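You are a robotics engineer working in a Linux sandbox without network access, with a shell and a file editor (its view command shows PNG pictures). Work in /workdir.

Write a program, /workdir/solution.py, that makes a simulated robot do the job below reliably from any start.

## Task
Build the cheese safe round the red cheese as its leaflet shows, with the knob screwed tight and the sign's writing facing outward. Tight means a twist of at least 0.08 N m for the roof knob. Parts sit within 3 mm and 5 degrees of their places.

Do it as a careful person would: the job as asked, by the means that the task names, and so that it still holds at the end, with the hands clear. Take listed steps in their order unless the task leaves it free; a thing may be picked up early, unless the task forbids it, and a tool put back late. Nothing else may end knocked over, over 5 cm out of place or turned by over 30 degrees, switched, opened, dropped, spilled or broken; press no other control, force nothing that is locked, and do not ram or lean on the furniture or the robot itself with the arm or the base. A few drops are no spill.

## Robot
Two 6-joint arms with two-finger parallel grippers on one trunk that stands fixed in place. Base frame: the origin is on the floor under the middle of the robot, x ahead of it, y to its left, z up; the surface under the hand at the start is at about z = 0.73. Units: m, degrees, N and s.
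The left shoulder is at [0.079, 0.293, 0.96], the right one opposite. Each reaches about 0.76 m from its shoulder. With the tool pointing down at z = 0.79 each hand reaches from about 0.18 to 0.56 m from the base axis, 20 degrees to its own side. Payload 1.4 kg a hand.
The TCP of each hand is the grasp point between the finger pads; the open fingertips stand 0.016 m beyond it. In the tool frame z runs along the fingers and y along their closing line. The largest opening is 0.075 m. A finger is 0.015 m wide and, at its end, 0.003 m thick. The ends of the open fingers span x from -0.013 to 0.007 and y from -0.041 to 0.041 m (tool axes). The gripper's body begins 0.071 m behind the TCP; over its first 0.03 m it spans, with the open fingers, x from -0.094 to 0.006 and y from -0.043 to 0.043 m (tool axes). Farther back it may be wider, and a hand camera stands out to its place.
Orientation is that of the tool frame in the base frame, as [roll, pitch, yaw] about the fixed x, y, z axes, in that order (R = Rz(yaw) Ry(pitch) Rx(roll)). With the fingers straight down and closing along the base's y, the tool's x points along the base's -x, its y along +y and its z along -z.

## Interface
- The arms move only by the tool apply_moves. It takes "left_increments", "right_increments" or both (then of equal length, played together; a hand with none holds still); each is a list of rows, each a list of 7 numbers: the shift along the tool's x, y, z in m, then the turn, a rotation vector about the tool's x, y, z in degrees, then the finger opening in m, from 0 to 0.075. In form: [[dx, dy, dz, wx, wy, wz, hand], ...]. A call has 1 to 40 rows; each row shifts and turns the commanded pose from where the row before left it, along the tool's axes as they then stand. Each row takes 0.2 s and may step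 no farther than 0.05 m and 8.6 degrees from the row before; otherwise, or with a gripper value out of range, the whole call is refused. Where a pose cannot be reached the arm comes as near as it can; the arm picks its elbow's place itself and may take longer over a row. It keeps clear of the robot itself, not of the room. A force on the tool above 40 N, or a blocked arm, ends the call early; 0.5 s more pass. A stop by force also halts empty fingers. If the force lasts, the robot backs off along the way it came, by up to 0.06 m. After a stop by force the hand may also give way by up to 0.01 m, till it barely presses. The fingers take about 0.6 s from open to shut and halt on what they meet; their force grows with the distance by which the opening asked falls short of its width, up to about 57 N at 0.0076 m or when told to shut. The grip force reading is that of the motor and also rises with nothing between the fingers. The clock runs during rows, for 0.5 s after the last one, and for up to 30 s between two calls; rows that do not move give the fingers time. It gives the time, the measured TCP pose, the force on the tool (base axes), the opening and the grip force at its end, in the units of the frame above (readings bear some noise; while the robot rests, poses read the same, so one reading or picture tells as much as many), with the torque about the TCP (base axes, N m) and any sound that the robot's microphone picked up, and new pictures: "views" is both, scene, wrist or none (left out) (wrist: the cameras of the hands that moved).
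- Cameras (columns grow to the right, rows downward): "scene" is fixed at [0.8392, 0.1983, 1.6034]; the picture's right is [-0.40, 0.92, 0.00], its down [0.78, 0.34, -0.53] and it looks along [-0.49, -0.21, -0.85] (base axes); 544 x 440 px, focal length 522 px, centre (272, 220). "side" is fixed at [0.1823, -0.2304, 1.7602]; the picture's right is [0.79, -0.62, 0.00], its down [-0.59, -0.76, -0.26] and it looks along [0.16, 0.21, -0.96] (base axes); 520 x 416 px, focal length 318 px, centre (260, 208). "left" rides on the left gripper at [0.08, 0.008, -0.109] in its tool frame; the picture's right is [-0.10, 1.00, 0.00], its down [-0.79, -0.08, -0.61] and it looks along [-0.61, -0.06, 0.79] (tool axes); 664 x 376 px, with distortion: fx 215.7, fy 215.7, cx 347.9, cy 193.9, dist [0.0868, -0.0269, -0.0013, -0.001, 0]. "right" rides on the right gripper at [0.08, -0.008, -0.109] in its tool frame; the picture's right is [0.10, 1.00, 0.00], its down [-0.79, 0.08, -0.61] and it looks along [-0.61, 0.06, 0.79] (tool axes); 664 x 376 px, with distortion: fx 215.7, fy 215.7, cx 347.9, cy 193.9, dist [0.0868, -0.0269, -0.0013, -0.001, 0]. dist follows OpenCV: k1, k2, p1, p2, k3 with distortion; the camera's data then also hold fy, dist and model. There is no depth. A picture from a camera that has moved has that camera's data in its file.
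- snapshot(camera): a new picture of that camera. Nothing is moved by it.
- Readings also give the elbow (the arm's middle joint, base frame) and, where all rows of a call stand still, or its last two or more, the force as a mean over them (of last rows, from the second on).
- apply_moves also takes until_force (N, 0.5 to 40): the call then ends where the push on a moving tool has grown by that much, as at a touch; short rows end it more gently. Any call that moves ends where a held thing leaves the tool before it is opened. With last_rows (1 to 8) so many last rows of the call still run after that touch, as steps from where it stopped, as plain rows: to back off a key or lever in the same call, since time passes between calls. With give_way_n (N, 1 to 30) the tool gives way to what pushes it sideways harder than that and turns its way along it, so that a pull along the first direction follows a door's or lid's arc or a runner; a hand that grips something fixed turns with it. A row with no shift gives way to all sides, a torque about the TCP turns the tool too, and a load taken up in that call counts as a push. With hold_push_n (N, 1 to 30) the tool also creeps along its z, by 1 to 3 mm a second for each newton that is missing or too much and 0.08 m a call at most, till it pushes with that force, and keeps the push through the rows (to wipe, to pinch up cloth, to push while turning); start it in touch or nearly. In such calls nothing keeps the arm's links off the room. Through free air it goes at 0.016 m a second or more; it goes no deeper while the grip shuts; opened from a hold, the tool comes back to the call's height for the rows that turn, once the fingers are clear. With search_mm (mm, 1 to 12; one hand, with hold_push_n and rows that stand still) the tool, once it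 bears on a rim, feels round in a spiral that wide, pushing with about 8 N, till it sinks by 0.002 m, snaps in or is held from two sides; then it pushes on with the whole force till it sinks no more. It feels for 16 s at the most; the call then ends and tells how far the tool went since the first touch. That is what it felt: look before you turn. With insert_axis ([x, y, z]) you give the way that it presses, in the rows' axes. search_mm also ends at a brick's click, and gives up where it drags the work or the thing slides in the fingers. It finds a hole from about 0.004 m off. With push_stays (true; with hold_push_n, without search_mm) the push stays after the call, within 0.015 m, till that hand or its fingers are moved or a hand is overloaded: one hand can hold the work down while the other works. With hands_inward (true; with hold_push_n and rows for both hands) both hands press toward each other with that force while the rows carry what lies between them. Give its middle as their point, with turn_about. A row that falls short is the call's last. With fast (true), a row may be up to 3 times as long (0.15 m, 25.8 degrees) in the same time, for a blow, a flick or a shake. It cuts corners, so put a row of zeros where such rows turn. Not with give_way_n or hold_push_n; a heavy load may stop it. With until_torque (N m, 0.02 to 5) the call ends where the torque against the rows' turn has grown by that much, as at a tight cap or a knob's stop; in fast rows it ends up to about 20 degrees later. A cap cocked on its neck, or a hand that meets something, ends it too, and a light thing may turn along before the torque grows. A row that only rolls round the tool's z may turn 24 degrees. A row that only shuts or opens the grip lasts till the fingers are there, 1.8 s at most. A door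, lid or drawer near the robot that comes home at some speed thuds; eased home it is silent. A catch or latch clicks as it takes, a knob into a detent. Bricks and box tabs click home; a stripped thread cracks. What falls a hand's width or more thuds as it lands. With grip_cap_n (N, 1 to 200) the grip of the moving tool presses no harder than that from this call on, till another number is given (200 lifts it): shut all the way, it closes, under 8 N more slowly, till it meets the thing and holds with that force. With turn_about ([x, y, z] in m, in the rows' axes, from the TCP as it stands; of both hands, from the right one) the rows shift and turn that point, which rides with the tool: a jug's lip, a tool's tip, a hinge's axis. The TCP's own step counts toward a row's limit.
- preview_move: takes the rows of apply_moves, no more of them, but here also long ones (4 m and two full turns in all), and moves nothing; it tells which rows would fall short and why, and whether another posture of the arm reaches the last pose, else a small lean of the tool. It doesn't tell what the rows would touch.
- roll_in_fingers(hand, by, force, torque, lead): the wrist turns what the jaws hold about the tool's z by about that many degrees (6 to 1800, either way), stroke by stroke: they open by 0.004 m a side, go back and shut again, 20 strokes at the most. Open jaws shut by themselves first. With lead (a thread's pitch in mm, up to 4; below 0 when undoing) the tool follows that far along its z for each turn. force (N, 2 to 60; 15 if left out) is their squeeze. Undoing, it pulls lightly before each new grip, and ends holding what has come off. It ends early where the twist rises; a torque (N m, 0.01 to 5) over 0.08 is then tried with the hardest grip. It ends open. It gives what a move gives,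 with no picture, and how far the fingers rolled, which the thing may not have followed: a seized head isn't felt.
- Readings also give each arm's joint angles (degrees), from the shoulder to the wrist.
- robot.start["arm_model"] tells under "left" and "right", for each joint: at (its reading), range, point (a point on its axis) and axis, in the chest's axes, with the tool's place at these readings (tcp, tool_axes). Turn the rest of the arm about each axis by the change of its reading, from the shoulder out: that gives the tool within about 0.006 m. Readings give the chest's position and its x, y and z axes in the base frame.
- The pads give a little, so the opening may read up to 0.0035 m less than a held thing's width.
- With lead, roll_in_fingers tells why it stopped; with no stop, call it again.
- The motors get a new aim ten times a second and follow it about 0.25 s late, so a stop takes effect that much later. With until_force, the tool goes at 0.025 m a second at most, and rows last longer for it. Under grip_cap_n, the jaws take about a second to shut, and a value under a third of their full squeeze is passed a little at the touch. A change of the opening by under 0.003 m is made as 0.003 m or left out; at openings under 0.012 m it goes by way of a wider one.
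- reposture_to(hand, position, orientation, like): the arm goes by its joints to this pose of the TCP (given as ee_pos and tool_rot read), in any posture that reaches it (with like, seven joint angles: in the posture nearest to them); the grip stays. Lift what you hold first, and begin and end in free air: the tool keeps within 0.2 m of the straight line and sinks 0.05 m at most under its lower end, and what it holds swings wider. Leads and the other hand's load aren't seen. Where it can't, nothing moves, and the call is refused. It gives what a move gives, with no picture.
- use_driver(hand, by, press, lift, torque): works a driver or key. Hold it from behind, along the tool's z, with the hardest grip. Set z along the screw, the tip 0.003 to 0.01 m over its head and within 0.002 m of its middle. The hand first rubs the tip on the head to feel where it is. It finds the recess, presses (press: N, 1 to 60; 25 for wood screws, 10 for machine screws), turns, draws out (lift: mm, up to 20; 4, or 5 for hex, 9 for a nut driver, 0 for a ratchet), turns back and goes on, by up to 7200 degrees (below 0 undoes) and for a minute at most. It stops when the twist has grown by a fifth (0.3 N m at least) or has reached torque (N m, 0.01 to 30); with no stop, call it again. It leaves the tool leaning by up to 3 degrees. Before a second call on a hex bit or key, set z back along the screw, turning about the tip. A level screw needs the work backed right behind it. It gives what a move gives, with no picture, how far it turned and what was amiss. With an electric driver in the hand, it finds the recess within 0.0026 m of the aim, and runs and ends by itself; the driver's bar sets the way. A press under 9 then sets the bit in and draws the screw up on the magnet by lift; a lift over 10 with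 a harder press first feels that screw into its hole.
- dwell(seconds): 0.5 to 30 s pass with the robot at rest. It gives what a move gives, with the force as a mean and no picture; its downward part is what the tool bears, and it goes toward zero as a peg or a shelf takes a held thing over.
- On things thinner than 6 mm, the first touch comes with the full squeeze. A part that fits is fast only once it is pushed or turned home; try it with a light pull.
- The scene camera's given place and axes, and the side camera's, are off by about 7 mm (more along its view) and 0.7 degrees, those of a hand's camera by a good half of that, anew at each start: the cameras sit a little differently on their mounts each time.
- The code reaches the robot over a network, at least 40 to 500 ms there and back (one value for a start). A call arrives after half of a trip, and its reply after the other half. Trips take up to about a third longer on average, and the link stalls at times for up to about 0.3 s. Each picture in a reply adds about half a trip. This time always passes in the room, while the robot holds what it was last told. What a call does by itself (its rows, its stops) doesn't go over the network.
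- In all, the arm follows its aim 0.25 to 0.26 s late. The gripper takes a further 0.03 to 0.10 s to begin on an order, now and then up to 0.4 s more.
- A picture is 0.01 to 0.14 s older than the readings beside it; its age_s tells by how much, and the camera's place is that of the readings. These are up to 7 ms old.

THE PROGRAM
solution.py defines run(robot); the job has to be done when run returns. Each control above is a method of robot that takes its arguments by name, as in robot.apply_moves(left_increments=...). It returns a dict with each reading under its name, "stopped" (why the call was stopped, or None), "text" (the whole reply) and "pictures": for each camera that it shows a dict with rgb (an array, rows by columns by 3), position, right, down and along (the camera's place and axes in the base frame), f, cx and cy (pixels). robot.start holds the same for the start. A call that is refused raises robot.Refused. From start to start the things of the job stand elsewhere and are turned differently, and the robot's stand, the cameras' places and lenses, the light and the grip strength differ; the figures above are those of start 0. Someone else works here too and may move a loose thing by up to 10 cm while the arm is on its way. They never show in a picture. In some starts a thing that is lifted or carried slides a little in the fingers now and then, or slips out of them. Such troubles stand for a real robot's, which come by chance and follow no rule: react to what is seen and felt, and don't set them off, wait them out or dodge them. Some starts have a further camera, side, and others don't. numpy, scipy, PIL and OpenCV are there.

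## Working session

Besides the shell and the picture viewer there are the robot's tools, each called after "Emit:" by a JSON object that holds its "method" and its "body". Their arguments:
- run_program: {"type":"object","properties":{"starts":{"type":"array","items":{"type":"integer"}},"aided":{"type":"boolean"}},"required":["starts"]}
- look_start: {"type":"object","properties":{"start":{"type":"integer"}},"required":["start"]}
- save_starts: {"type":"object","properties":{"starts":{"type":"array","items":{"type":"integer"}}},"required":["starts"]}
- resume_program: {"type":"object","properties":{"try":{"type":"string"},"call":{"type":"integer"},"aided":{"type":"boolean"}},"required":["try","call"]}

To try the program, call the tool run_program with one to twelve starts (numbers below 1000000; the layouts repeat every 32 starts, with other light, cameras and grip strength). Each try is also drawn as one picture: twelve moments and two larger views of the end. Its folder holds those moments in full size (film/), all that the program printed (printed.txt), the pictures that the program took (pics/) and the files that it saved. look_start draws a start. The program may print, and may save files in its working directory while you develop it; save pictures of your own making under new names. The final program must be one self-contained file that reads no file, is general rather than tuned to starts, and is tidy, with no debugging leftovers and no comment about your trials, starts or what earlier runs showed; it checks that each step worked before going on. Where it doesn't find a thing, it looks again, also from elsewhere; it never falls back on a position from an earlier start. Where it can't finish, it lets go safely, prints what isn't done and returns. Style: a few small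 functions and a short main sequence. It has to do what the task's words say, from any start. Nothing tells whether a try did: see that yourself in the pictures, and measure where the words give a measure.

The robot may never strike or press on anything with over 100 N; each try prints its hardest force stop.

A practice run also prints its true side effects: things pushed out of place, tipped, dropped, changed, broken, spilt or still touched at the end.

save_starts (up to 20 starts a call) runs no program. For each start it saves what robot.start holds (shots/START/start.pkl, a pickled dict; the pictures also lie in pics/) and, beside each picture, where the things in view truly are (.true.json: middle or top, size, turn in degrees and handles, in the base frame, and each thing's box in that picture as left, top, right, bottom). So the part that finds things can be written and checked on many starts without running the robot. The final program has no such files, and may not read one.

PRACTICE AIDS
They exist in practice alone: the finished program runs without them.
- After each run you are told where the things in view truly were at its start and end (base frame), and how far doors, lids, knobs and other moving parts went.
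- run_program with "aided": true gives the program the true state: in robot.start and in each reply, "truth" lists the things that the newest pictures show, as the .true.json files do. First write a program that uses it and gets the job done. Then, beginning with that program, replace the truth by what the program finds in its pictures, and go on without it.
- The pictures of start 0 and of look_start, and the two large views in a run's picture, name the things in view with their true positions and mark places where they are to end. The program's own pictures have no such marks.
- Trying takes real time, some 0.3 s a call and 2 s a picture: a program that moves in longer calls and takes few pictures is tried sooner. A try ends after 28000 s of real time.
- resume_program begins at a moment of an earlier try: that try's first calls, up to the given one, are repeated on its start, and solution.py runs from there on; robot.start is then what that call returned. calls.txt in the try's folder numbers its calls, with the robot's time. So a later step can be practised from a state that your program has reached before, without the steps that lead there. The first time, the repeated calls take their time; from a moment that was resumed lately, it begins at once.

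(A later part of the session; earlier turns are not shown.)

Emit:
{"method": "run_program", "body": {"starts": [24]}}

```text
start 24: the program ran to its end; ended at 24 s after 50 calls; force stops 0; side effects: none; picture: runs/019_start24/film.png
truly, at the start (base frame, m): corner post middle [0.505, 0.185, 0.802], turned -90.0 degrees; corner post middle [0.505, 0.127, 0.802], turned 0.0 degrees; corner post middle [0.505, 0.069, 0.802], turned -90.0 degrees; corner post middle [0.505, 0.011, 0.802], turned -180.0 degrees; fly screen middle [0.265, 0.13, 0.79], turned -90.0 degrees; fly screen middle [0.311, 0.13, 0.79], turned -90.0 degrees; fly screen middle [0.357, 0.13, 0.79], turned -90.0 degrees; fly screen middle [0.403, 0.13, 0.79], turned -90.0 degrees; cheese dish middle [0.29, -0.275, 0.75], turned -90.0 degrees; waxed cheese truckle middle [0.317, -0.48, 0.751], turned -168.0 degrees; cheese safe roof middle [0.465, -0.34, 0.763], turned -90.0 degrees; slate sign middle [0.26, -0.005, 0.765], turned -90.0 degrees; roof knob middle [0.228, -0.117, 0.755], turned 102.0 degrees; cheese safe base middle [0.425, -0.122, 0.754], turned -90.0 degrees; green work board middle [0.39, -0.11, 0.745], turned -90.0 degrees; red napkin middle [0.615, 0.398, 0.747], its own corners [[0.594, 0.502, 0.731], [0.522, 0.385, 0.735], [0.606, 0.254, 0.756], [0.717, 0.454, 0.731]], 35% lying open
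truly, at the end (base frame, m): corner post middle [0.505, 0.185, 0.802], turned -90.0 degrees; corner post middle [0.505, 0.127, 0.802], turned 0.0 degrees; corner post middle [0.505, 0.069, 0.802], turned -90.0 degrees; corner post middle [0.505, 0.011, 0.802], turned -180.0 degrees; fly screen middle [0.265, 0.13, 0.79], turned -90.0 degrees; fly screen middle [0.311, 0.13, 0.79], turned -90.0 degrees; fly screen middle [0.357, 0.13, 0.79], turned -90.0 degrees; fly screen middle [0.403, 0.13, 0.79], turned -90.0 degrees; cheese dish middle [0.29, -0.275, 0.75], turned -90.0 degrees; waxed cheese truckle middle [0.317, -0.48, 0.751], turned -168.0 degrees; cheese safe roof middle [0.465, -0.34, 0.763], turned -90.0 degrees; slate sign middle [0.26, -0.005, 0.765], turned -90.0 degrees; roof knob middle [0.228, -0.117, 0.755], turned 102.0 degrees; cheese safe base middle [0.425, -0.122, 0.754], turned -90.0 degrees; green work board middle [0.39, -0.11, 0.745], turned -90.0 degrees; red napkin middle [0.615, 0.398, 0.747], its own corners [[0.594, 0.502, 0.731], [0.522, 0.385, 0.735], [0.606, 0.254, 0.756], [0.717, 0.454, 0.731]], 35% lying open
```

```bash
cd /workdir; grep "first x" runs/019*/dev.log; grep "hop text" runs/019*/dev.log | head -5
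```

```text
[8] hop first x 0 55 50 [None, None, None, None, None, None, None]
[15] hop first x 0 45 50 [None, None, None, None, None, None, None]
[22] hop first x 0 30 35 [None, None, None, None, None, None, None]
[29] hop first x -40 30 35 [None, None, None, None, None, None, None]
[36] hop first x -90 30 35 [None, None, None, None, None, None, None]
[43] hop first x 0 55 110 [None, None, None, None, None, None, None]
[50] hop first x 0 10 35 [None, None, None, None, None, None, None]
[4] hop text left hand would fall short: row 1, 2, 3, 4, 5, 6, 7, 8, 9, 10, 11, 12, 13, 14, 15, 16, 17, 18, 19, 20, 21, 22, 23, 24, 25, 26, 27, 28 (row 1: joint 2 at its end (1 is at the shoulder); short by 0.196 m and 13.0 degrees; no clear posture reaches the last pose from here)
[6] hop text left hand would fall short: row 1, 2, 3, 4, 5, 6, 7, 8, 9, 10, 11, 12, 13, 14, 15, 16, 17, 18, 19, 20, 21, 22, 23, 24, 25, 26, 27, 28 (row 1: joint 2 at its end (1 is at the shoulder); short by 0.196 m and 13.0 degrees; no clear posture reaches the last pose from here)
[11] hop text left hand would fall short: row 1, 2, 3, 4, 5, 6, 7, 8, 9, 10, 11, 12, 13, 14, 15, 16, 17, 18, 19, 20, 21, 22, 23, 24, 25, 26, 27, 28 (row 1: joint 2 at its end (1 is at the shoulder); short by 0.175 m and 10.0 degrees; no clear posture reaches the last pose from here)
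[13] hop text left hand would fall short: row 1, 2, 3, 4, 5, 6, 7, 8, 9, 10, 11, 12, 13, 14, 15, 16, 17, 18, 19, 20, 21, 22, 23, 24, 25, 26, 27, 28 (row 1: joint 2 at its end (1 is at the shoulder); short by 0.175 m and 10.0 degrees; no clear posture reaches the last pose from here)
[18] hop text left hand would fall short: row 1, 2, 3, 4, 5, 6, 7, 8, 9, 10, 11, 12, 13, 14, 15, 16, 17, 18, 19, 20, 21, 22, 23, 24, 25, 26, 27, 28 (row 1: joint 2 at its end (1 is at the shoulder); short by 0.156 m and 5.0 degrees; no clear posture reaches the last pose from here)
```

```bash
cd /workdir && ls && wc -l src/* && cat src/a_geom.py src/b_kit.py
```

```text
G.json
H.json
X.pkl
__pycache__
ba.py
ba_frames.pkl
ba_poses.pkl
baf.py
build.sh
dr.sh
dry.py
dry_patch.py
e1.py
e2.py
e3.py
e4.py
e5.py
e6.py
geo.py
hl.sh
kin.py
lg.sh
lib.py
mont.py
o.py
pics
plot.py
pv.py
reach.py
res.sh
runs
shape.py
shots
solution.py
src
start0
t1.py
t10.py
t2.py
t3.py
t4.py
t5.py
t6.py
t7.py
t8.py
t9.py
v
vis.py
  153 src/a_geom.py
   55 src/b_kit.py
  163 src/c_vision.py
  220 src/d_arm.py
  115 src/dev.py
  148 src/e_bench.py
  111 src/f_hands.py
  160 src/g_steps.py
   12 src/h_main.py
 1137 total
"""Builds the cheese safe: dish, cheese, posts, screens, roof, knob and sign, in the leaflet's order.

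Lengths are in mm. The board frame has its origin on the table under the middle of the base's ring,
x away from the robot and z up. The hand cameras are located by fitting the edges of a model of the
kit to their pictures, and every fit also refines a model of that arm's errors.
"""
from functools import lru_cache

import cv2
import numpy as np
from numpy.linalg import inv, norm
from scipy.ndimage import gaussian_filter1d
from scipy.spatial.transform import Rotation


class Failed(Exception):
    """A step could not be done."""


# ---------------------------------------------------------------- poses

def pose(turn=np.eye(3), place=(0, 0, 0)):
    T = np.eye(4)
    T[:3, :3], T[:3, 3] = turn, place
    return T


def twist(x):
    return pose(cv2.Rodrigues(np.array(x[3:], float))[0], x[:3])


def untwist(T):
    return np.r_[T[:3, 3], Rotation.from_matrix(T[:3, :3]).as_rotvec()]


def at(x=0, y=0, z=0, yaw=0):
    return twist([x, y, z, 0, 0, np.radians(yaw)])


def aim(place, heading=0, lean=0):
    """Tool pose with the fingers leaning from straight down toward the heading."""
    return at(*place, heading) @ twist([0, 0, 0, 0, np.radians(180 - lean), 0])


def gap(A, B):
    """Shift and turn, in the common axes, that take pose A to pose B."""
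    return np.r_[B[:3, 3] - A[:3, 3], Rotation.from_matrix(B[:3, :3] @ A[:3, :3].T).as_rotvec()]


def nudged(T, step):
    return pose(twist(step)[:3, :3] @ T[:3, :3], T[:3, 3] + step[:3])


def raised(T, height):
    return at(z=height) @ T


def apply(T, points):
    return np.asarray(points) @ T[:3, :3].T + T[:3, 3]


def unit(v):
    return v / np.maximum(norm(v, axis=-1, keepdims=True), 1e-12)


def slope(f, x, steps):
    """Jacobian of f at x by forward differences."""
    here = f(x)
    return np.stack([(f(x + d) - here) / d.sum() for d in np.diag(steps)], -1)


def spread(shift, turn):
    """Six standard deviations from those of the shift (mm) and the turn (degrees)."""
    return np.r_[np.ones(3) * shift, np.ones(3) * np.radians(turn)]


# ---------------------------------------------------------------- shapes

class Solid:
    """Convex solid between two polygons. edges: 'all', 'top' or 'none' of them show in pictures."""

    def __init__(self, low, high, colour, edges='all'):
        low, high = np.array(low, float), np.array(high, float)
        n = len(low)
        k = np.arange(n)
        after = (k + 1) % n
        self.corners, self.colour = np.vstack([low, high]), np.array(colour, float)
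        self.middle = self.corners.mean(0)
        self.radius = norm(self.corners - self.middle, axis=1).max()
        normals = np.vstack([np.cross(high[after] - low, high - low[after]),
                             np.cross(low, low[after]).sum(0), np.cross(high, high[after]).sum(0)])
        faces = np.vstack([(low + high + low[after] + high[after]) / 4, low.mean(0), high.mean(0)])
        self.normals = unit(normals * np.sign(((faces - self.middle) * normals).sum(1))[:, None])
        self.offsets = (self.normals * faces).sum(1)
        table = np.r_[np.c_[k + n, after + n, k, 0 * k + n + 1], np.c_[k, after, k, 0 * k + n],
                      np.c_[after, after + n, k, after]]
        self.edges = table[:{'all': None, 'top': n, 'none': 0}[edges]]
        self.outline = np.vstack([np.linspace(a, b, int(norm(b - a) / 6) + 2) for a, b in self.corners[table[::1 + n // 8, :2]]])


def box(x0, x1, y0, y1, z0, z1, colour, edges='all'):
    outline = [(x0, y0), (x1, y0), (x1, y1), (x0, y1)]
    return Solid([(*p, z0) for p in outline], [(*p, z1) for p in outline], colour, edges)


def block(x, y, half_x, half_y, z0, z1, colour, edges='all'):
    return box(x - half_x, x + half_x, y - half_y, y + half_y, z0, z1, colour, edges)


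def drum(r0, r1, z0, z1, colour, x=0, y=0, edges='all'):
    n = 32 if r0 > 8 else 16
    a = np.arange(n) * 2 * np.pi / n
    ring = np.c_[np.cos(a), np.sin(a), 0 * a] * (1 + (np.pi / n) ** 2 / 3)
    return Solid(ring * r0 + [x, y, z0], ring * r1 + [x, y, z1], colour, edges)


def cast(scene, eye, rays):
    """First hits of rays on a list of (solids, pose): distance, index in the list, normal, colour."""
    count = len(rays)
    depth, which = np.full(count, np.inf), np.full(count, -1)
    normal, colour = np.zeros((count, 3)), np.tile(UNKNOWN, (count, 1))
    for index, (solids, T) in enumerate(scene):
        start, ways = apply(inv(T), eye), rays @ T[:3, :3]
        for solid in solids:
            to = solid.middle - start
            along = ways @ to
            i = np.flatnonzero((to @ to - along ** 2 < solid.radius ** 2) & (along - solid.radius < depth))
            if not len(i):
                continue
            rate = ways[i] @ solid.normals.T + 1e-12
            cut = (solid.offsets - solid.normals @ start) / rate
            entries = np.where(rate < 0, cut, -np.inf)
            entry = entries.max(1)
            hit = (entry > 30) & (entry < np.minimum(depth[i], np.where(rate > 0, cut, np.inf).min(1)))
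            i = i[hit]
            depth[i], which[i], colour[i] = entry[hit], index, solid.colour
            normal[i] = solid.normals[entries[hit].argmax(1)] @ T[:3, :3].T
    return depth, which, normal, colour * (.72 + .28 * np.clip(normal[:, 2:], -.5, 1)) ** 1.3


def clearance(ours, theirs):
    """Least distance, up to 25, between two lists of (solids, pose); below 0 where they cut each other."""
    least = 25
    for scene, other in ((ours, theirs), (theirs, ours)):
        points = np.vstack([apply(T, solid.outline) for solids, T in other for solid in solids])
        low, high = points.min(0), points.max(0)
        for solids, T in scene:
            for solid in solids:
                middle, reach = apply(T, solid.middle), solid.radius + max(least, 0)
                if norm(middle - np.clip(middle, low, high)) < reach:
                    near = points[((points - middle) ** 2).sum(1) < reach ** 2] - T[:3, 3]
                    least = (near @ (T[:3, :3] @ solid.normals.T) - solid.offsets).max(1).min(initial=least)
    return least

# ---------------------------------------------------------------- the kit

GREEN, WALNUT, PINE, LIME = (92, 130, 92), (128, 85, 65), (200, 150, 90), (215, 210, 195)
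CHINA, WAX, SLATE, STEEL = (215, 213, 208), (170, 35, 32), (60, 60, 64), (170, 170, 170)
TABLE, HOLE, MESH, UNKNOWN = (200, 168, 120), (30, 20, 15), (120, 105, 85), (170., 155., 135.)
GROOVE = (100, 72, 38)

BOARD_TOP, BASE_TOP, POST_LENGTH, TENON, PITCH = 10, 34, 95, 15, 62
POST_TOP = BASE_TOP + POST_LENGTH
CORNERS = [(1, -1), (1, 1), (-1, -1), (-1, 1)]

BENCH = [box(-240, 500, -550, 700, -20, 0, TABLE, 'none'), box(-207.4, 116.8, -317.2, 341.7, 0, 10, GREEN),
         block(70.1, 220, 18, 105, 10, 27.8, PINE), block(-101, 252, 86, 65, 10, 30, PINE),
         block(-175, 117, 10, 32, 10, 22, PINE)]
BASE = [box(-101, 80, -80, 80, 10, 34, WALNUT), drum(43.5, 43.5, 34, 39, WALNUT),
        block(-89, 0, 3.2, 27, 33, 34.05, HOLE, 'top'),
        *[block(PITCH * a, PITCH * b, 7.5, 7.5, 33, 34.05, HOLE, 'top') for a, b in CORNERS]]
DISH = [drum(38, 38, 0, 20, CHINA)]
CHEESE = [drum(25, 28, -21, -17, WAX), drum(28, 28, -17, 17, WAX), drum(28, 25, 17, 21, WAX)]
POST = [box(-12, 6, -12, 6, 0, 95, PINE), box(6, 12, -12, -4.2, 0, 95, PINE), box(-12, -4.2, 6, 12, 0, 95, PINE),
        box(4.2, 12, 4.2, 12, 0, 95, PINE), drum(4, 4, 95, 101.5, PINE, -1, -1), block(0, 0, 7, 7, -15, 0, PINE),
        box(6, 11.7, -4.2, 4.2, 0, 94, GROOVE, 'none'), box(-4.2, 4.2, 6, 11.7, 0, 94, GROOVE, 'none')]
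SCREEN = [block(0, 0, 3.5, 55, 80.5, 94, LIME), block(0, 0, 3.5, 55, 0, 13.5, LIME),
          block(0, -48.2, 3.5, 6.8, 13.5, 80.5, LIME), block(0, 48.2, 3.5, 6.8, 13.5, 80.5, LIME),
          block(0, 0, .4, 42, 13, 81, MESH, 'none')]
ROOF = [block(0, 0, 80, 80, 0, 12, WALNUT), drum(2.5, 2.5, 12, 25, STEEL),
        *[drum(4.8, 4.8, 11, 12.05, HOLE, 63 * a, 63 * b, 'top') for a, b in CORNERS]]
KNOB = [drum(9, 9.5, 0, 17, PINE), drum(16, 16, 17, 26, PINE), drum(16, 12, 26, 30, PINE)]
SIGN = [block(0, 0, 2.5, 26, 0, 46, SLATE)]

# Sections of a finger in the tool frame: z, back x, front x, inner y, outer y.
FINGER = [(16, -4.2, 5.2, 0, 2.6), (9, -12.1, 5.6, 0, 4), (-9.4, -27.6, 5.1, .5, 7.3),
          (-51.9, -65.4, 6, 3.3, 23.9), (-63, -70, 7.5, 1.8, 23.7)]
PALM = [box(-94, 8, -50, 50, -101, -60, SLATE, 'none'), drum(32, 32, -230, -101, SLATE, -44, 0, 'none'),
        box(77, 100, -19, 19, -131, -108, SLATE, 'none'), box(-20, 80, -12, 12, -128, -116, SLATE, 'none')]


@lru_cache(None)
def hand_shape(opening):
    solids = list(PALM)
    for side in (-1, 1):
        cuts = [[(x, side * (opening / 2 + y), z) for x, y in ((back, inner), (front, inner), (front, outer), (back, outer))]
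                for z, back, front, inner, outer in FINGER]
        solids += [Solid(a, b, SLATE) for a, b in zip(cuts, cuts[1:])]
    return solids


class Part:
    """A thing on the bench. While held, pose follows the hand by grip; a landmark helps to locate the cameras."""

    def __init__(self, name, solids, place=None, weight=0):
        self.name, self.solids, self.pose, self.weight = name, solids, place, weight
        self.landmark = place is not None
        self.grip = self.doubt = None
```

```bash
cd /workdir && cat src/c_vision.py
```

```text
# ---------------------------------------------------------------- pictures

def tint(rgb):
    """Redness, yellowness and brightness, as logarithms."""
    log = np.log(rgb + 12)
    return np.stack([log[..., 0] - log[..., 1], log[..., 1] - log[..., 2], log.mean(-1)], -1)


class View:
    """A hand camera's picture, with the camera's pose in the board frame."""

    def __init__(self, picture, camera):
        self.rgb, self.camera = np.asarray(picture['rgb'], np.float32), camera
        self.f, self.lens = picture['f'], picture['dist']
        self.centre = np.array([picture['cx'], picture['cy']]) - .4

    def project(self, points):
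        x, y = np.moveaxis(points[..., :2] / np.maximum(points[..., 2:], .1), -1, 0)
        k1, k2, p1, p2 = self.lens[:4]
        r = np.minimum(x * x + y * y, 3)
        gain = 1 + k1 * r + k2 * r * r + 2 * p1 * y + 2 * p2 * x
        return np.stack([x * gain + p2 * r, y * gain + p1 * r], -1) * self.f + self.centre

    def pixels(self, points):
        return self.project(apply(inv(self.camera), points))

    def rays(self, pixels):
        ways = np.concatenate([(pixels - self.centre) / self.f, np.ones_like(pixels[..., :1])], -1)
        for _ in range(8):
            ways[..., :2] += (pixels - self.project(ways)) / self.f * .9
        return unit(ways) @ self.camera[:3, :3].T

    def shows(self, pixels):
        size = np.array(self.rgb.shape[1::-1])
        return ((pixels > 3) & (pixels < size - 4)).all(-1) & (norm(pixels - self.centre, axis=-1) < 1.6 * self.f)


def sample(image, pixels):
    return cv2.remap(image, pixels.astype(np.float32), None, cv2.INTER_LINEAR, borderMode=cv2.BORDER_REPLICATE)


def edge_points(view, solids, T, spacing):
    """Points and directions, in the board frame, along the outlines and creases that face the camera."""
    eye = apply(inv(T), view.camera[:3, 3])
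    ends = []
    for solid in solids:
        a, b, f, g = solid.edges.T
        front = solid.normals @ eye > solid.offsets
        seen = (front[f] != front[g]) | (front[f] & ((solid.normals[f] * solid.normals[g]).sum(1) < .85))
        ends.append(np.hstack([solid.corners[a[seen]], solid.corners[b[seen]]]))
    a, b = np.hsplit(np.vstack(ends), 2)
    lengths = np.minimum(norm(b - a, axis=1) / norm((a + b) / 2 - eye, axis=1) * view.f / spacing, 60)
    marks = np.arange(.5, lengths.sum())
    i = np.searchsorted(np.cumsum(lengths), marks)
    share = (np.cumsum(lengths)[i] - marks) / lengths[i]
    return apply(T, a[i] + share[:, None] * (b - a)[i]), unit(b - a)[i] @ T[:3, :3].T


class Edges:
    """The clearly visible edge points of the tracked shapes, and the picture's edges across each of them."""

    def __init__(self, view, tracked, others, spacing):
        points, ways = map(np.vstack, zip(*[edge_points(view, *shape, spacing) for shape in tracked]))
        keep = view.shows(view.pixels(points))
        points, ways = points[keep], ways[keep]
        pixels, eye = view.pixels(points), view.camera[:3, 3]
        along, far = view.pixels(points + ways * .1) - pixels, norm(points - eye, axis=1)
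        across = unit(along) @ [[0, 1], [-1, 0]]
        probes = pixels + np.array([-2.2, -.4, .4, 2.2])[:, None, None] * across
        depth, which, normal, colour = [a.reshape(4, len(points), *a.shape[1:])
                                        for a in cast(tracked + others, eye, view.rays(probes.reshape(-1, 2)))]
        same = (abs(np.diff(normal, axis=0)).sum(-1) < .6) & (abs(np.diff(colour, axis=0)).sum(-1) < 25)
        own = (abs(depth[1:3] - far) < 4) & (which[1:3] < len(tracked))
        keep = same[0] & ~same[1] & same[2] & own.any(0) & (depth.min(0) > .93 * far) & (depth[1:3].min(0) > far - 3)
        keep &= norm(along, axis=1) > .025 * view.f / far
        self.view, self.points, self.pixels, self.across = view, points[keep], pixels[keep], across[keep]
        self.contrast = (tint(colour[3]) - tint(colour[0]))[keep]
        self.slack = (np.array([.1, .14, .35]) + .35 * abs(self.contrast)) \
            * np.where((which >= 0).all(0)[keep, None], 1, [3, 3, 2.5])

    def scan(self, reach):
        """Scores every brightness or colour step within reach (pixels) by its likeness to the one expected."""
        offsets = np.arange(-reach - 3, reach + 3.1, .5)
        line = self.pixels[:, None] + offsets[:, None] * self.across[:, None]
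        along = (self.across @ [[0, 1], [-1, 0]])[:, None]
        rgb = gaussian_filter1d(sum(sample(self.view.rgb, line + k * along) for k in (-1, 0, 1)) / 3, 1.2, axis=1)
        contrast = tint(rgb[:, 9:-1]) - tint(rgb[:, 1:-9])
        like = np.exp(-.5 * (((contrast - self.contrast[:, None]) / self.slack[:, None]) ** 2).sum(-1))
        steep = norm(rgb[:, 5:-3] - rgb[:, 3:-5], axis=-1)
        before, here, after = steep[:, :-2], steep[:, 1:-1], steep[:, 2:]
        self.offsets = offsets[5:-5]
        self.found = self.offsets + .12 * np.sign(contrast[..., 2]) \
            + np.clip(.25 * (before - after) / np.minimum(before - 2 * here + after, -1e-6), -.5, .5)
        self.score = (here >= before) * (here > after) * like * here ** 2 / (here ** 2 + 36) * self.view.shows(line[:, 5:-5])

    def shifts(self, move):
        return ((self.view.pixels(apply(move, self.points)) - self.pixels) * self.across).sum(1)

    def match(self, expected, width):
        weights = self.score * np.exp(-.5 * ((self.found - expected[:, None]) / width) ** 2)
        best = np.arange(len(weights)), weights.argmax(1)
        return self.found[best] - expected, weights[best]

    def search(self, J, reach):
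        """The step, in standard deviations, at which most points meet a likely edge."""
        rows = np.arange(len(J))

        def score(steps, stage):
            width = max(reach / 5 * .7 ** stage, .8)
            soft = np.minimum(gaussian_filter1d(self.score, 2 * width, axis=1, mode='constant') * 5 * width, 1)
            columns = np.clip(np.rint((steps @ J.T - self.offsets[0]) * 2).astype(int), 0, soft.shape[1] - 1)
            return soft[rows, columns].mean(1) - .003 * (steps ** 2).sum(1)
        return best_of(score, J.shape[1], 5, 1200)


def best_of(score, size, stages, count):
    """Maximises score(steps, stage) by drawing ever closer round the best steps."""
    draw = np.random.default_rng(0)
    best, middle, shape = np.zeros(size), np.zeros(size), np.eye(size)
    for stage in range(stages):
        steps = np.vstack([best, middle + draw.standard_normal((count, size)) @ shape.T])
        top = steps[np.argsort(-score(steps, stage))[:40]]
        best, middle = top[0], (top[0] + top.mean(0)) / 2
        shape = np.linalg.cholesky(np.atleast_2d(np.cov(top.T)) * 1.4 + 1e-6 * np.eye(size))
    return best


class Fit:
    """Moves the tracked shapes, by a twist in the given frame, till their edges lie on the picture's.

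    doubt is the twist's covariance, or its six standard deviations. Gives the twist, the move in the
    board frame, the information that the picture holds on the twist, and the mean match (0 to 1).
    """

    def __init__(self, view, tracked, others, frame, doubt, spacing=4):
        root = np.diag(doubt) if np.ndim(doubt) == 1 else np.linalg.cholesky(doubt)
        back = inv(frame)
        x, self.match, self.count, self.information = np.zeros(6), 0, 0, np.zeros((6, 6))

        def move(x):
            return frame @ twist(root @ x) @ back
        for stage, widths in enumerate(((3, 2.5, 2), (2, 1.5, 1.2, 1), (1, 1, 1))):
            edges = Edges(view, [(solids, move(x) @ T) for solids, T in tracked], others, spacing)
            if len(edges.points) < 10:
                self.match = 0
                break
            undo = inv(move(x))
            J = slope(lambda y: edges.shifts(move(y) @ undo), x, [1e-3] * 6)
            reach = int(np.clip(2.5 * np.percentile(norm(J, axis=1), 80), 4, (30, 6, 4)[stage]))
            edges.scan(reach)
            step = edges.search(J, reach) if stage == 0 and reach > 4 else np.zeros(6)
            for width in widths:
                miss, weights = edges.match(J @ step, width)
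                self.match, self.count = np.minimum(weights / .4, 1).mean(), len(weights)
                weights = 2 * weights / (1 + (2 * miss / width) ** 2)
                H = J.T @ (weights[:, None] * J)
                step = step + np.linalg.solve(H + np.eye(6), J.T @ (weights * miss) - x - step)
            x = x + step
            self.information = inv(root).T @ H @ inv(root)
        self.twist, self.move, self.surprise = root @ x, move(x), norm(x)
        self.doubt = inv(self.information + inv(root @ root.T))
```

```bash
cd /workdir && cat src/d_arm.py
```

```text
# ---------------------------------------------------------------- arms

class Arm:
    """One arm with a running estimate of its errors: where the board lies from its foot (6), the offsets
    of its joints (6), their play (6), their sag under gravity (6) and the camera's seat on the hand (6)."""

    BOARD, OFFSET, PLAY, SAG, SEAT = [slice(k, k + 6) for k in range(0, 30, 6)]
    STIFFNESS = np.array([80, 80, 80, 10, 10, 10]) * 1000
    PLAY_SIZE = np.radians([.12, .08, .08, .12, .12, .2])

    def __init__(self, robot, side):
        self.robot, self.side, self.held = robot, side, None
        self.sign = 1 if side == 'left' else -1
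        model, used = robot.start['arm_model'][side], [0, 1, 3, 4, 5, 6]
        chest = np.array(robot.start['chest position']) * 1000
        self.zero, self.limits = np.radians(model['at'])[used], np.radians(model['range'])[used]
        self.limits[2, 0] = np.radians(18)
        self.axes, self.pivots = unit(np.array(model['axis'])[used]), np.array(model['point'])[used] * 1000 + chest
        self.home = pose(Rotation.from_matrix(np.transpose(model['tool_axes'])).as_matrix(),
                         np.array(model['tcp']) * 1000 + chest)
        along = unit(np.array([-.6091, -.0597 * self.sign, .7909]))
        down = unit(np.cross(along, [-.0985 * self.sign, .995, 0]))
        self.mount = pose(np.c_[np.cross(down, along), down, along], [80.1, 8 * self.sign, -109.2])
        self.board = at(500, -30, 730)
        self.errors = np.zeros(30)
        self.errors[self.SAG] = np.radians([0, .06, .1, .4, .2, 0])
        self.doubt = np.diag(np.r_[spread([60, 80, 6], [1, 1, 5]), np.radians([1, 1.5, 1.5, 2.5, 2, 3.5]), self.PLAY_SIZE,
                                   np.radians([.001, .03, .05, .2, .15, .001]), spread([2.5, 2.5, 4], .25)] ** 2)
        self.q = self.zero
        self.take(robot.start)
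        self.command, self.in_step, self.opening = self.reading, True, 75

    def take(self, reply):
        """Takes in a reply's readings; the play is forgotten as the joints move."""
        self.reply, side = reply, self.side
        self.reading = pose(Rotation.from_euler('xyz', reply[side + '_tool_rot'], degrees=True).as_matrix(),
                            np.array(reply[side + '_ee_pos']) * 1000)
        self.width, self.force = reply[side + '_grip_width'] * 1000, np.array(reply[side + '_contact_force'])
        q = self.settle(self.chain, self.reading, np.radians(reply[side + '_joint angles'])[[0, 1, 3, 4, 5, 6]])
        kept = np.ones(30)
        kept[self.PLAY] = .9 * np.exp(-abs(q - self.q) / .2)
        self.errors, self.doubt, self.q = self.errors * kept, self.doubt * np.outer(kept, kept), q
        self.doubt[self.PLAY, self.PLAY] += np.diag((1 - kept[self.PLAY] ** 2) * self.PLAY_SIZE ** 2)
        if self.held:
            self.held.pose = self.tool() @ self.held.grip

    def chain(self, q):
        """The tool's pose at these joint angles, its Jacobian and the joints' places."""
        T, axes, pivots = np.eye(4), [], []
        for axis, pivot, angle in zip(self.axes, self.pivots, q - self.zero):
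            axes.append(T[:3, :3] @ axis)
            pivots.append(apply(T, pivot))
            turn = cv2.Rodrigues(axis * angle)[0]
            T = T @ pose(turn, pivot - turn @ pivot)
        T = T @ self.home
        return T, np.hstack([np.cross(axes, T[:3, 3] - pivots), axes]).T, np.array(pivots)

    def true_chain(self, q, errors=None):
        """As chain, with the errors put in and in the board frame."""
        e = self.errors if errors is None else errors
        T, J, p = self.chain(q)
        weights = np.array([0, 12.7, 9.8, 4.4, 3.9, 7.4])
        middles = np.array([p[0], (p[1] + p[2]) / 2, (p[2] + p[3]) / 2, p[3], p[4], p[5] + 40 * T[:3, 2]])
        levers = np.triu(np.tile(weights, (6, 1)))[..., None] * (middles - p[:, None])
        torque = (np.cross(levers.sum(1), [0, 0, -.001]) * J[3:].T).sum(1)
        T, J, p = self.chain(q + e[self.OFFSET] + e[self.PLAY] + e[self.SAG] * torque)
        back = inv(self.board @ twist(e[self.BOARD]))
        return back @ T, np.kron(np.eye(2), back[:3, :3]) @ J, apply(back, p)

    @staticmethod
    def settle(chain, goal, q):
        """Joint angles near q at which chain gives the goal, or None."""
        scale = spread(1, 300 * 57.3)
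        for _ in range(30):
            T, J, _ = chain(q)
            miss, J = gap(T, goal) * scale, J * scale[:, None]
            if abs(miss).max() < .01:
                return q
            step = np.linalg.solve(J.T @ J + 4 * np.eye(6), J.T @ miss)
            q = q + step * min(1, .4 / abs(step).max())
        return None

    def joints_for(self, goal, margin=1):
        """Joint angles that truly put the tool at the goal, with margin (degrees) to spare, or None."""
        to = (self.board @ goal)[:2, 3] - self.pivots[0, :2]
        bearing = -self.sign * np.arctan2(to[1], to[0])
        q = self.settle(self.true_chain, goal, np.r_[bearing, np.radians([35, 80, 45, 90, 0])])
        if q is not None and (np.minimum(q - self.limits[:, 0], self.limits[:, 1] - q) > np.radians(margin)).all():
            return q
        return None

    def ease(self, goal):
        """The least margin of a joint, in degrees, with the tool at the goal; below 0 out of reach."""
        q = self.joints_for(goal, 0)
        return -1 if q is None else np.degrees(np.minimum(q - self.limits[:, 0], self.limits[:, 1] - q).min())

    def within_reach(self, goal):
        """The goal, leaned, turned and drawn toward the shoulder as far as needed to reach it, or None."""
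        out = unit((goal[:3, 3] - apply(inv(self.board), self.pivots[0])) * [1, 1, 0])
        way = gap(goal, aim(goal[:3, 3] - 90 * out, np.degrees(np.arctan2(out[1], out[0])), 60))
        eased = (nudged(goal, way * k / 16) for k in range(17))
        return next((T for T in eased if self.joints_for(T, 2) is not None), None)

    def tool(self):
        return self.true_chain(self.q)[0]

    def camera(self, errors=None):
        e = self.errors if errors is None else errors
        return self.true_chain(self.q, e)[0] @ self.mount @ twist(e[self.SEAT])

    def aimed(self):
        """Where the command would truly put the tool."""
        q = self.settle(self.chain, self.command, self.q)
        return self.true_chain(q - self.bend(q))[0]

    def bend(self, q, force=(0, 0, 0), point=(0, 0, 0)):
        """How far the soft joints must be commanded beyond q to bear the load and push with this force at that point."""
        T, J, _ = self.true_chain(q)
        wrench = np.r_[force, np.cross(point - T[:3, 3], force)]
        if self.held:
            lifting = [0, 0, self.held.weight]
            wrench = wrench + np.r_[lifting, np.cross(T[:3, :3] @ self.held.grip[:3, 3], lifting)]
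        return J.T @ wrench / self.STIFFNESS

    def shape(self):
        return hand_shape(round(self.width, 1)), self.tool()

    def expect(self, place):
        """How a twist of place(errors) depends on the errors, and that twist's covariance."""
        back = inv(place(self.errors))
        J = slope(lambda e: untwist(back @ place(e)), self.errors, [1e-5] * 30)
        return J, J @ self.doubt @ J.T

    def learn(self, place, seen, information):
        """Kalman step: place(errors) was seen to be this pose."""
        errors, noise = self.errors, inv(information + np.diag(spread(300, 90) ** -2)) + np.diag(spread(.1, .03) ** 2)
        for _ in range(3):
            J = slope(lambda e: untwist(inv(seen) @ place(e)), errors, [1e-5] * 30)
            gain = self.doubt @ J.T @ inv(J @ self.doubt @ J.T + noise)
            errors = self.errors + gain @ (J @ (errors - self.errors) - untwist(inv(seen) @ place(errors)))
        doubt = self.doubt - gain @ J @ self.doubt
        self.errors, self.doubt = errors, (doubt + doubt.T) / 2
        if self.held:
            self.held.pose = self.tool() @ self.held.grip

    def play(self, commands, **options):
        """Runs through commanded poses, 0.2 s each."""
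        commands = [T for start, end in zip([self.command] + commands, commands) for T in line(start, end, 45, 8.3)]
        for first in range(0, len(commands), 40):
            rows = []
            for T in commands[first:first + 40]:
                step = untwist(inv(self.command) @ T)
                shift, turn = step[:3].round(1), np.degrees(step[3:]).round(2)
                rows.append([*(shift / 1000).tolist(), *turn.tolist(), float(self.opening) / 1000])
                self.command = self.command @ twist(np.r_[shift, np.radians(turn)])
            self.take(self.robot.apply_moves(**{self.side + '_increments': rows}, **options))
            if self.reply['stopped'] or 'out of reach' in self.reply['text']:
                self.command, self.in_step = self.reading, False
                return False
        return True

    def route(self, goals, pace):
        """Commanded poses from goal to goal, evenly in the joints, about pace mm apart."""
        commands, q = [], self.settle(self.chain, self.command, self.q)
        for goal in goals:
            end = self.joints_for(goal, 0)
            if end is None:
                raise Failed('the %s arm cannot reach' % self.side)
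            end = end + self.bend(end)
            way = gap(self.chain(q)[0], self.chain(end)[0])
            count = int(max(norm(way[:3]) / pace, np.degrees(max(norm(way[3:]), abs(end - q).max())) / min(6, pace / 2))) + 1
            commands += [self.chain(q + (end - q) * k / count)[0] for k in range(1, count + 1)]
            q = end
        return commands

    def move(self, *goals, pace=25, **options):
        return self.play(self.route(goals, pace), **options)

    def slide(self, goal, pace=8, **options):
        """Moves in a straight line."""
        start = self.aimed()
        way = gap(start, goal)
        count = int(norm(way[:3]) / 15) + 1
        return self.move(*[nudged(start, way * k / count) for k in range(1, count + 1)], pace=pace, **options)

    def fingers(self, opening, **options):
        self.opening = opening
        self.play([self.command] * 3, **options)

    def shake_out(self, command):
        """Commands that swing ever less round this one, which frees the joints from their friction."""
        q = self.settle(self.chain, command, self.q)
        return [self.chain(q + np.radians([.6, .9, .6, -.7, .8, .8]) * (-.8) ** k)[0] for k in range(8)] + [command]

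    def steady(self):
        """Comes to rest at the command, in free air; after a stop this tells where the robot's command lies."""
        self.play(self.shake_out(self.command))
        expected = self.chain(self.q + self.bend(self.q))[0]
        if not self.in_step or norm(gap(self.command, expected)[:3]) > 3:
            self.command, self.in_step = expected, True

    def correct(self, goal):
        """Takes out, in free air, what is left between the tool and the goal."""
        aim_at = nudged(self.aimed(), gap(self.tool(), goal))
        self.play(self.shake_out(self.route([aim_at], 25)[-1]))

    def pressing(self, goal, force=(0, 0, 0), point=(0, 0, 0)):
        """The command under which the tool stays at the goal while it pushes with this force at that point."""
        q = self.joints_for(goal, -2)
        if q is None:
            raise Failed('the %s arm cannot reach' % self.side)
        return self.chain(np.clip(q + self.bend(q, force, point), *(self.limits + np.radians([1, -1])).T))[0]


def line(start, end, pace, turn=None):
    """Poses from start (left out) to end, at most pace mm and turn degrees apart."""
    way = gap(start, end)
    count = int(max(norm(way[:3]) / pace, np.degrees(norm(way[3:])) / (turn or pace / 2.5))) + 1
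    return [nudged(start, way * k / count) for k in range(1, count + 1)]
```

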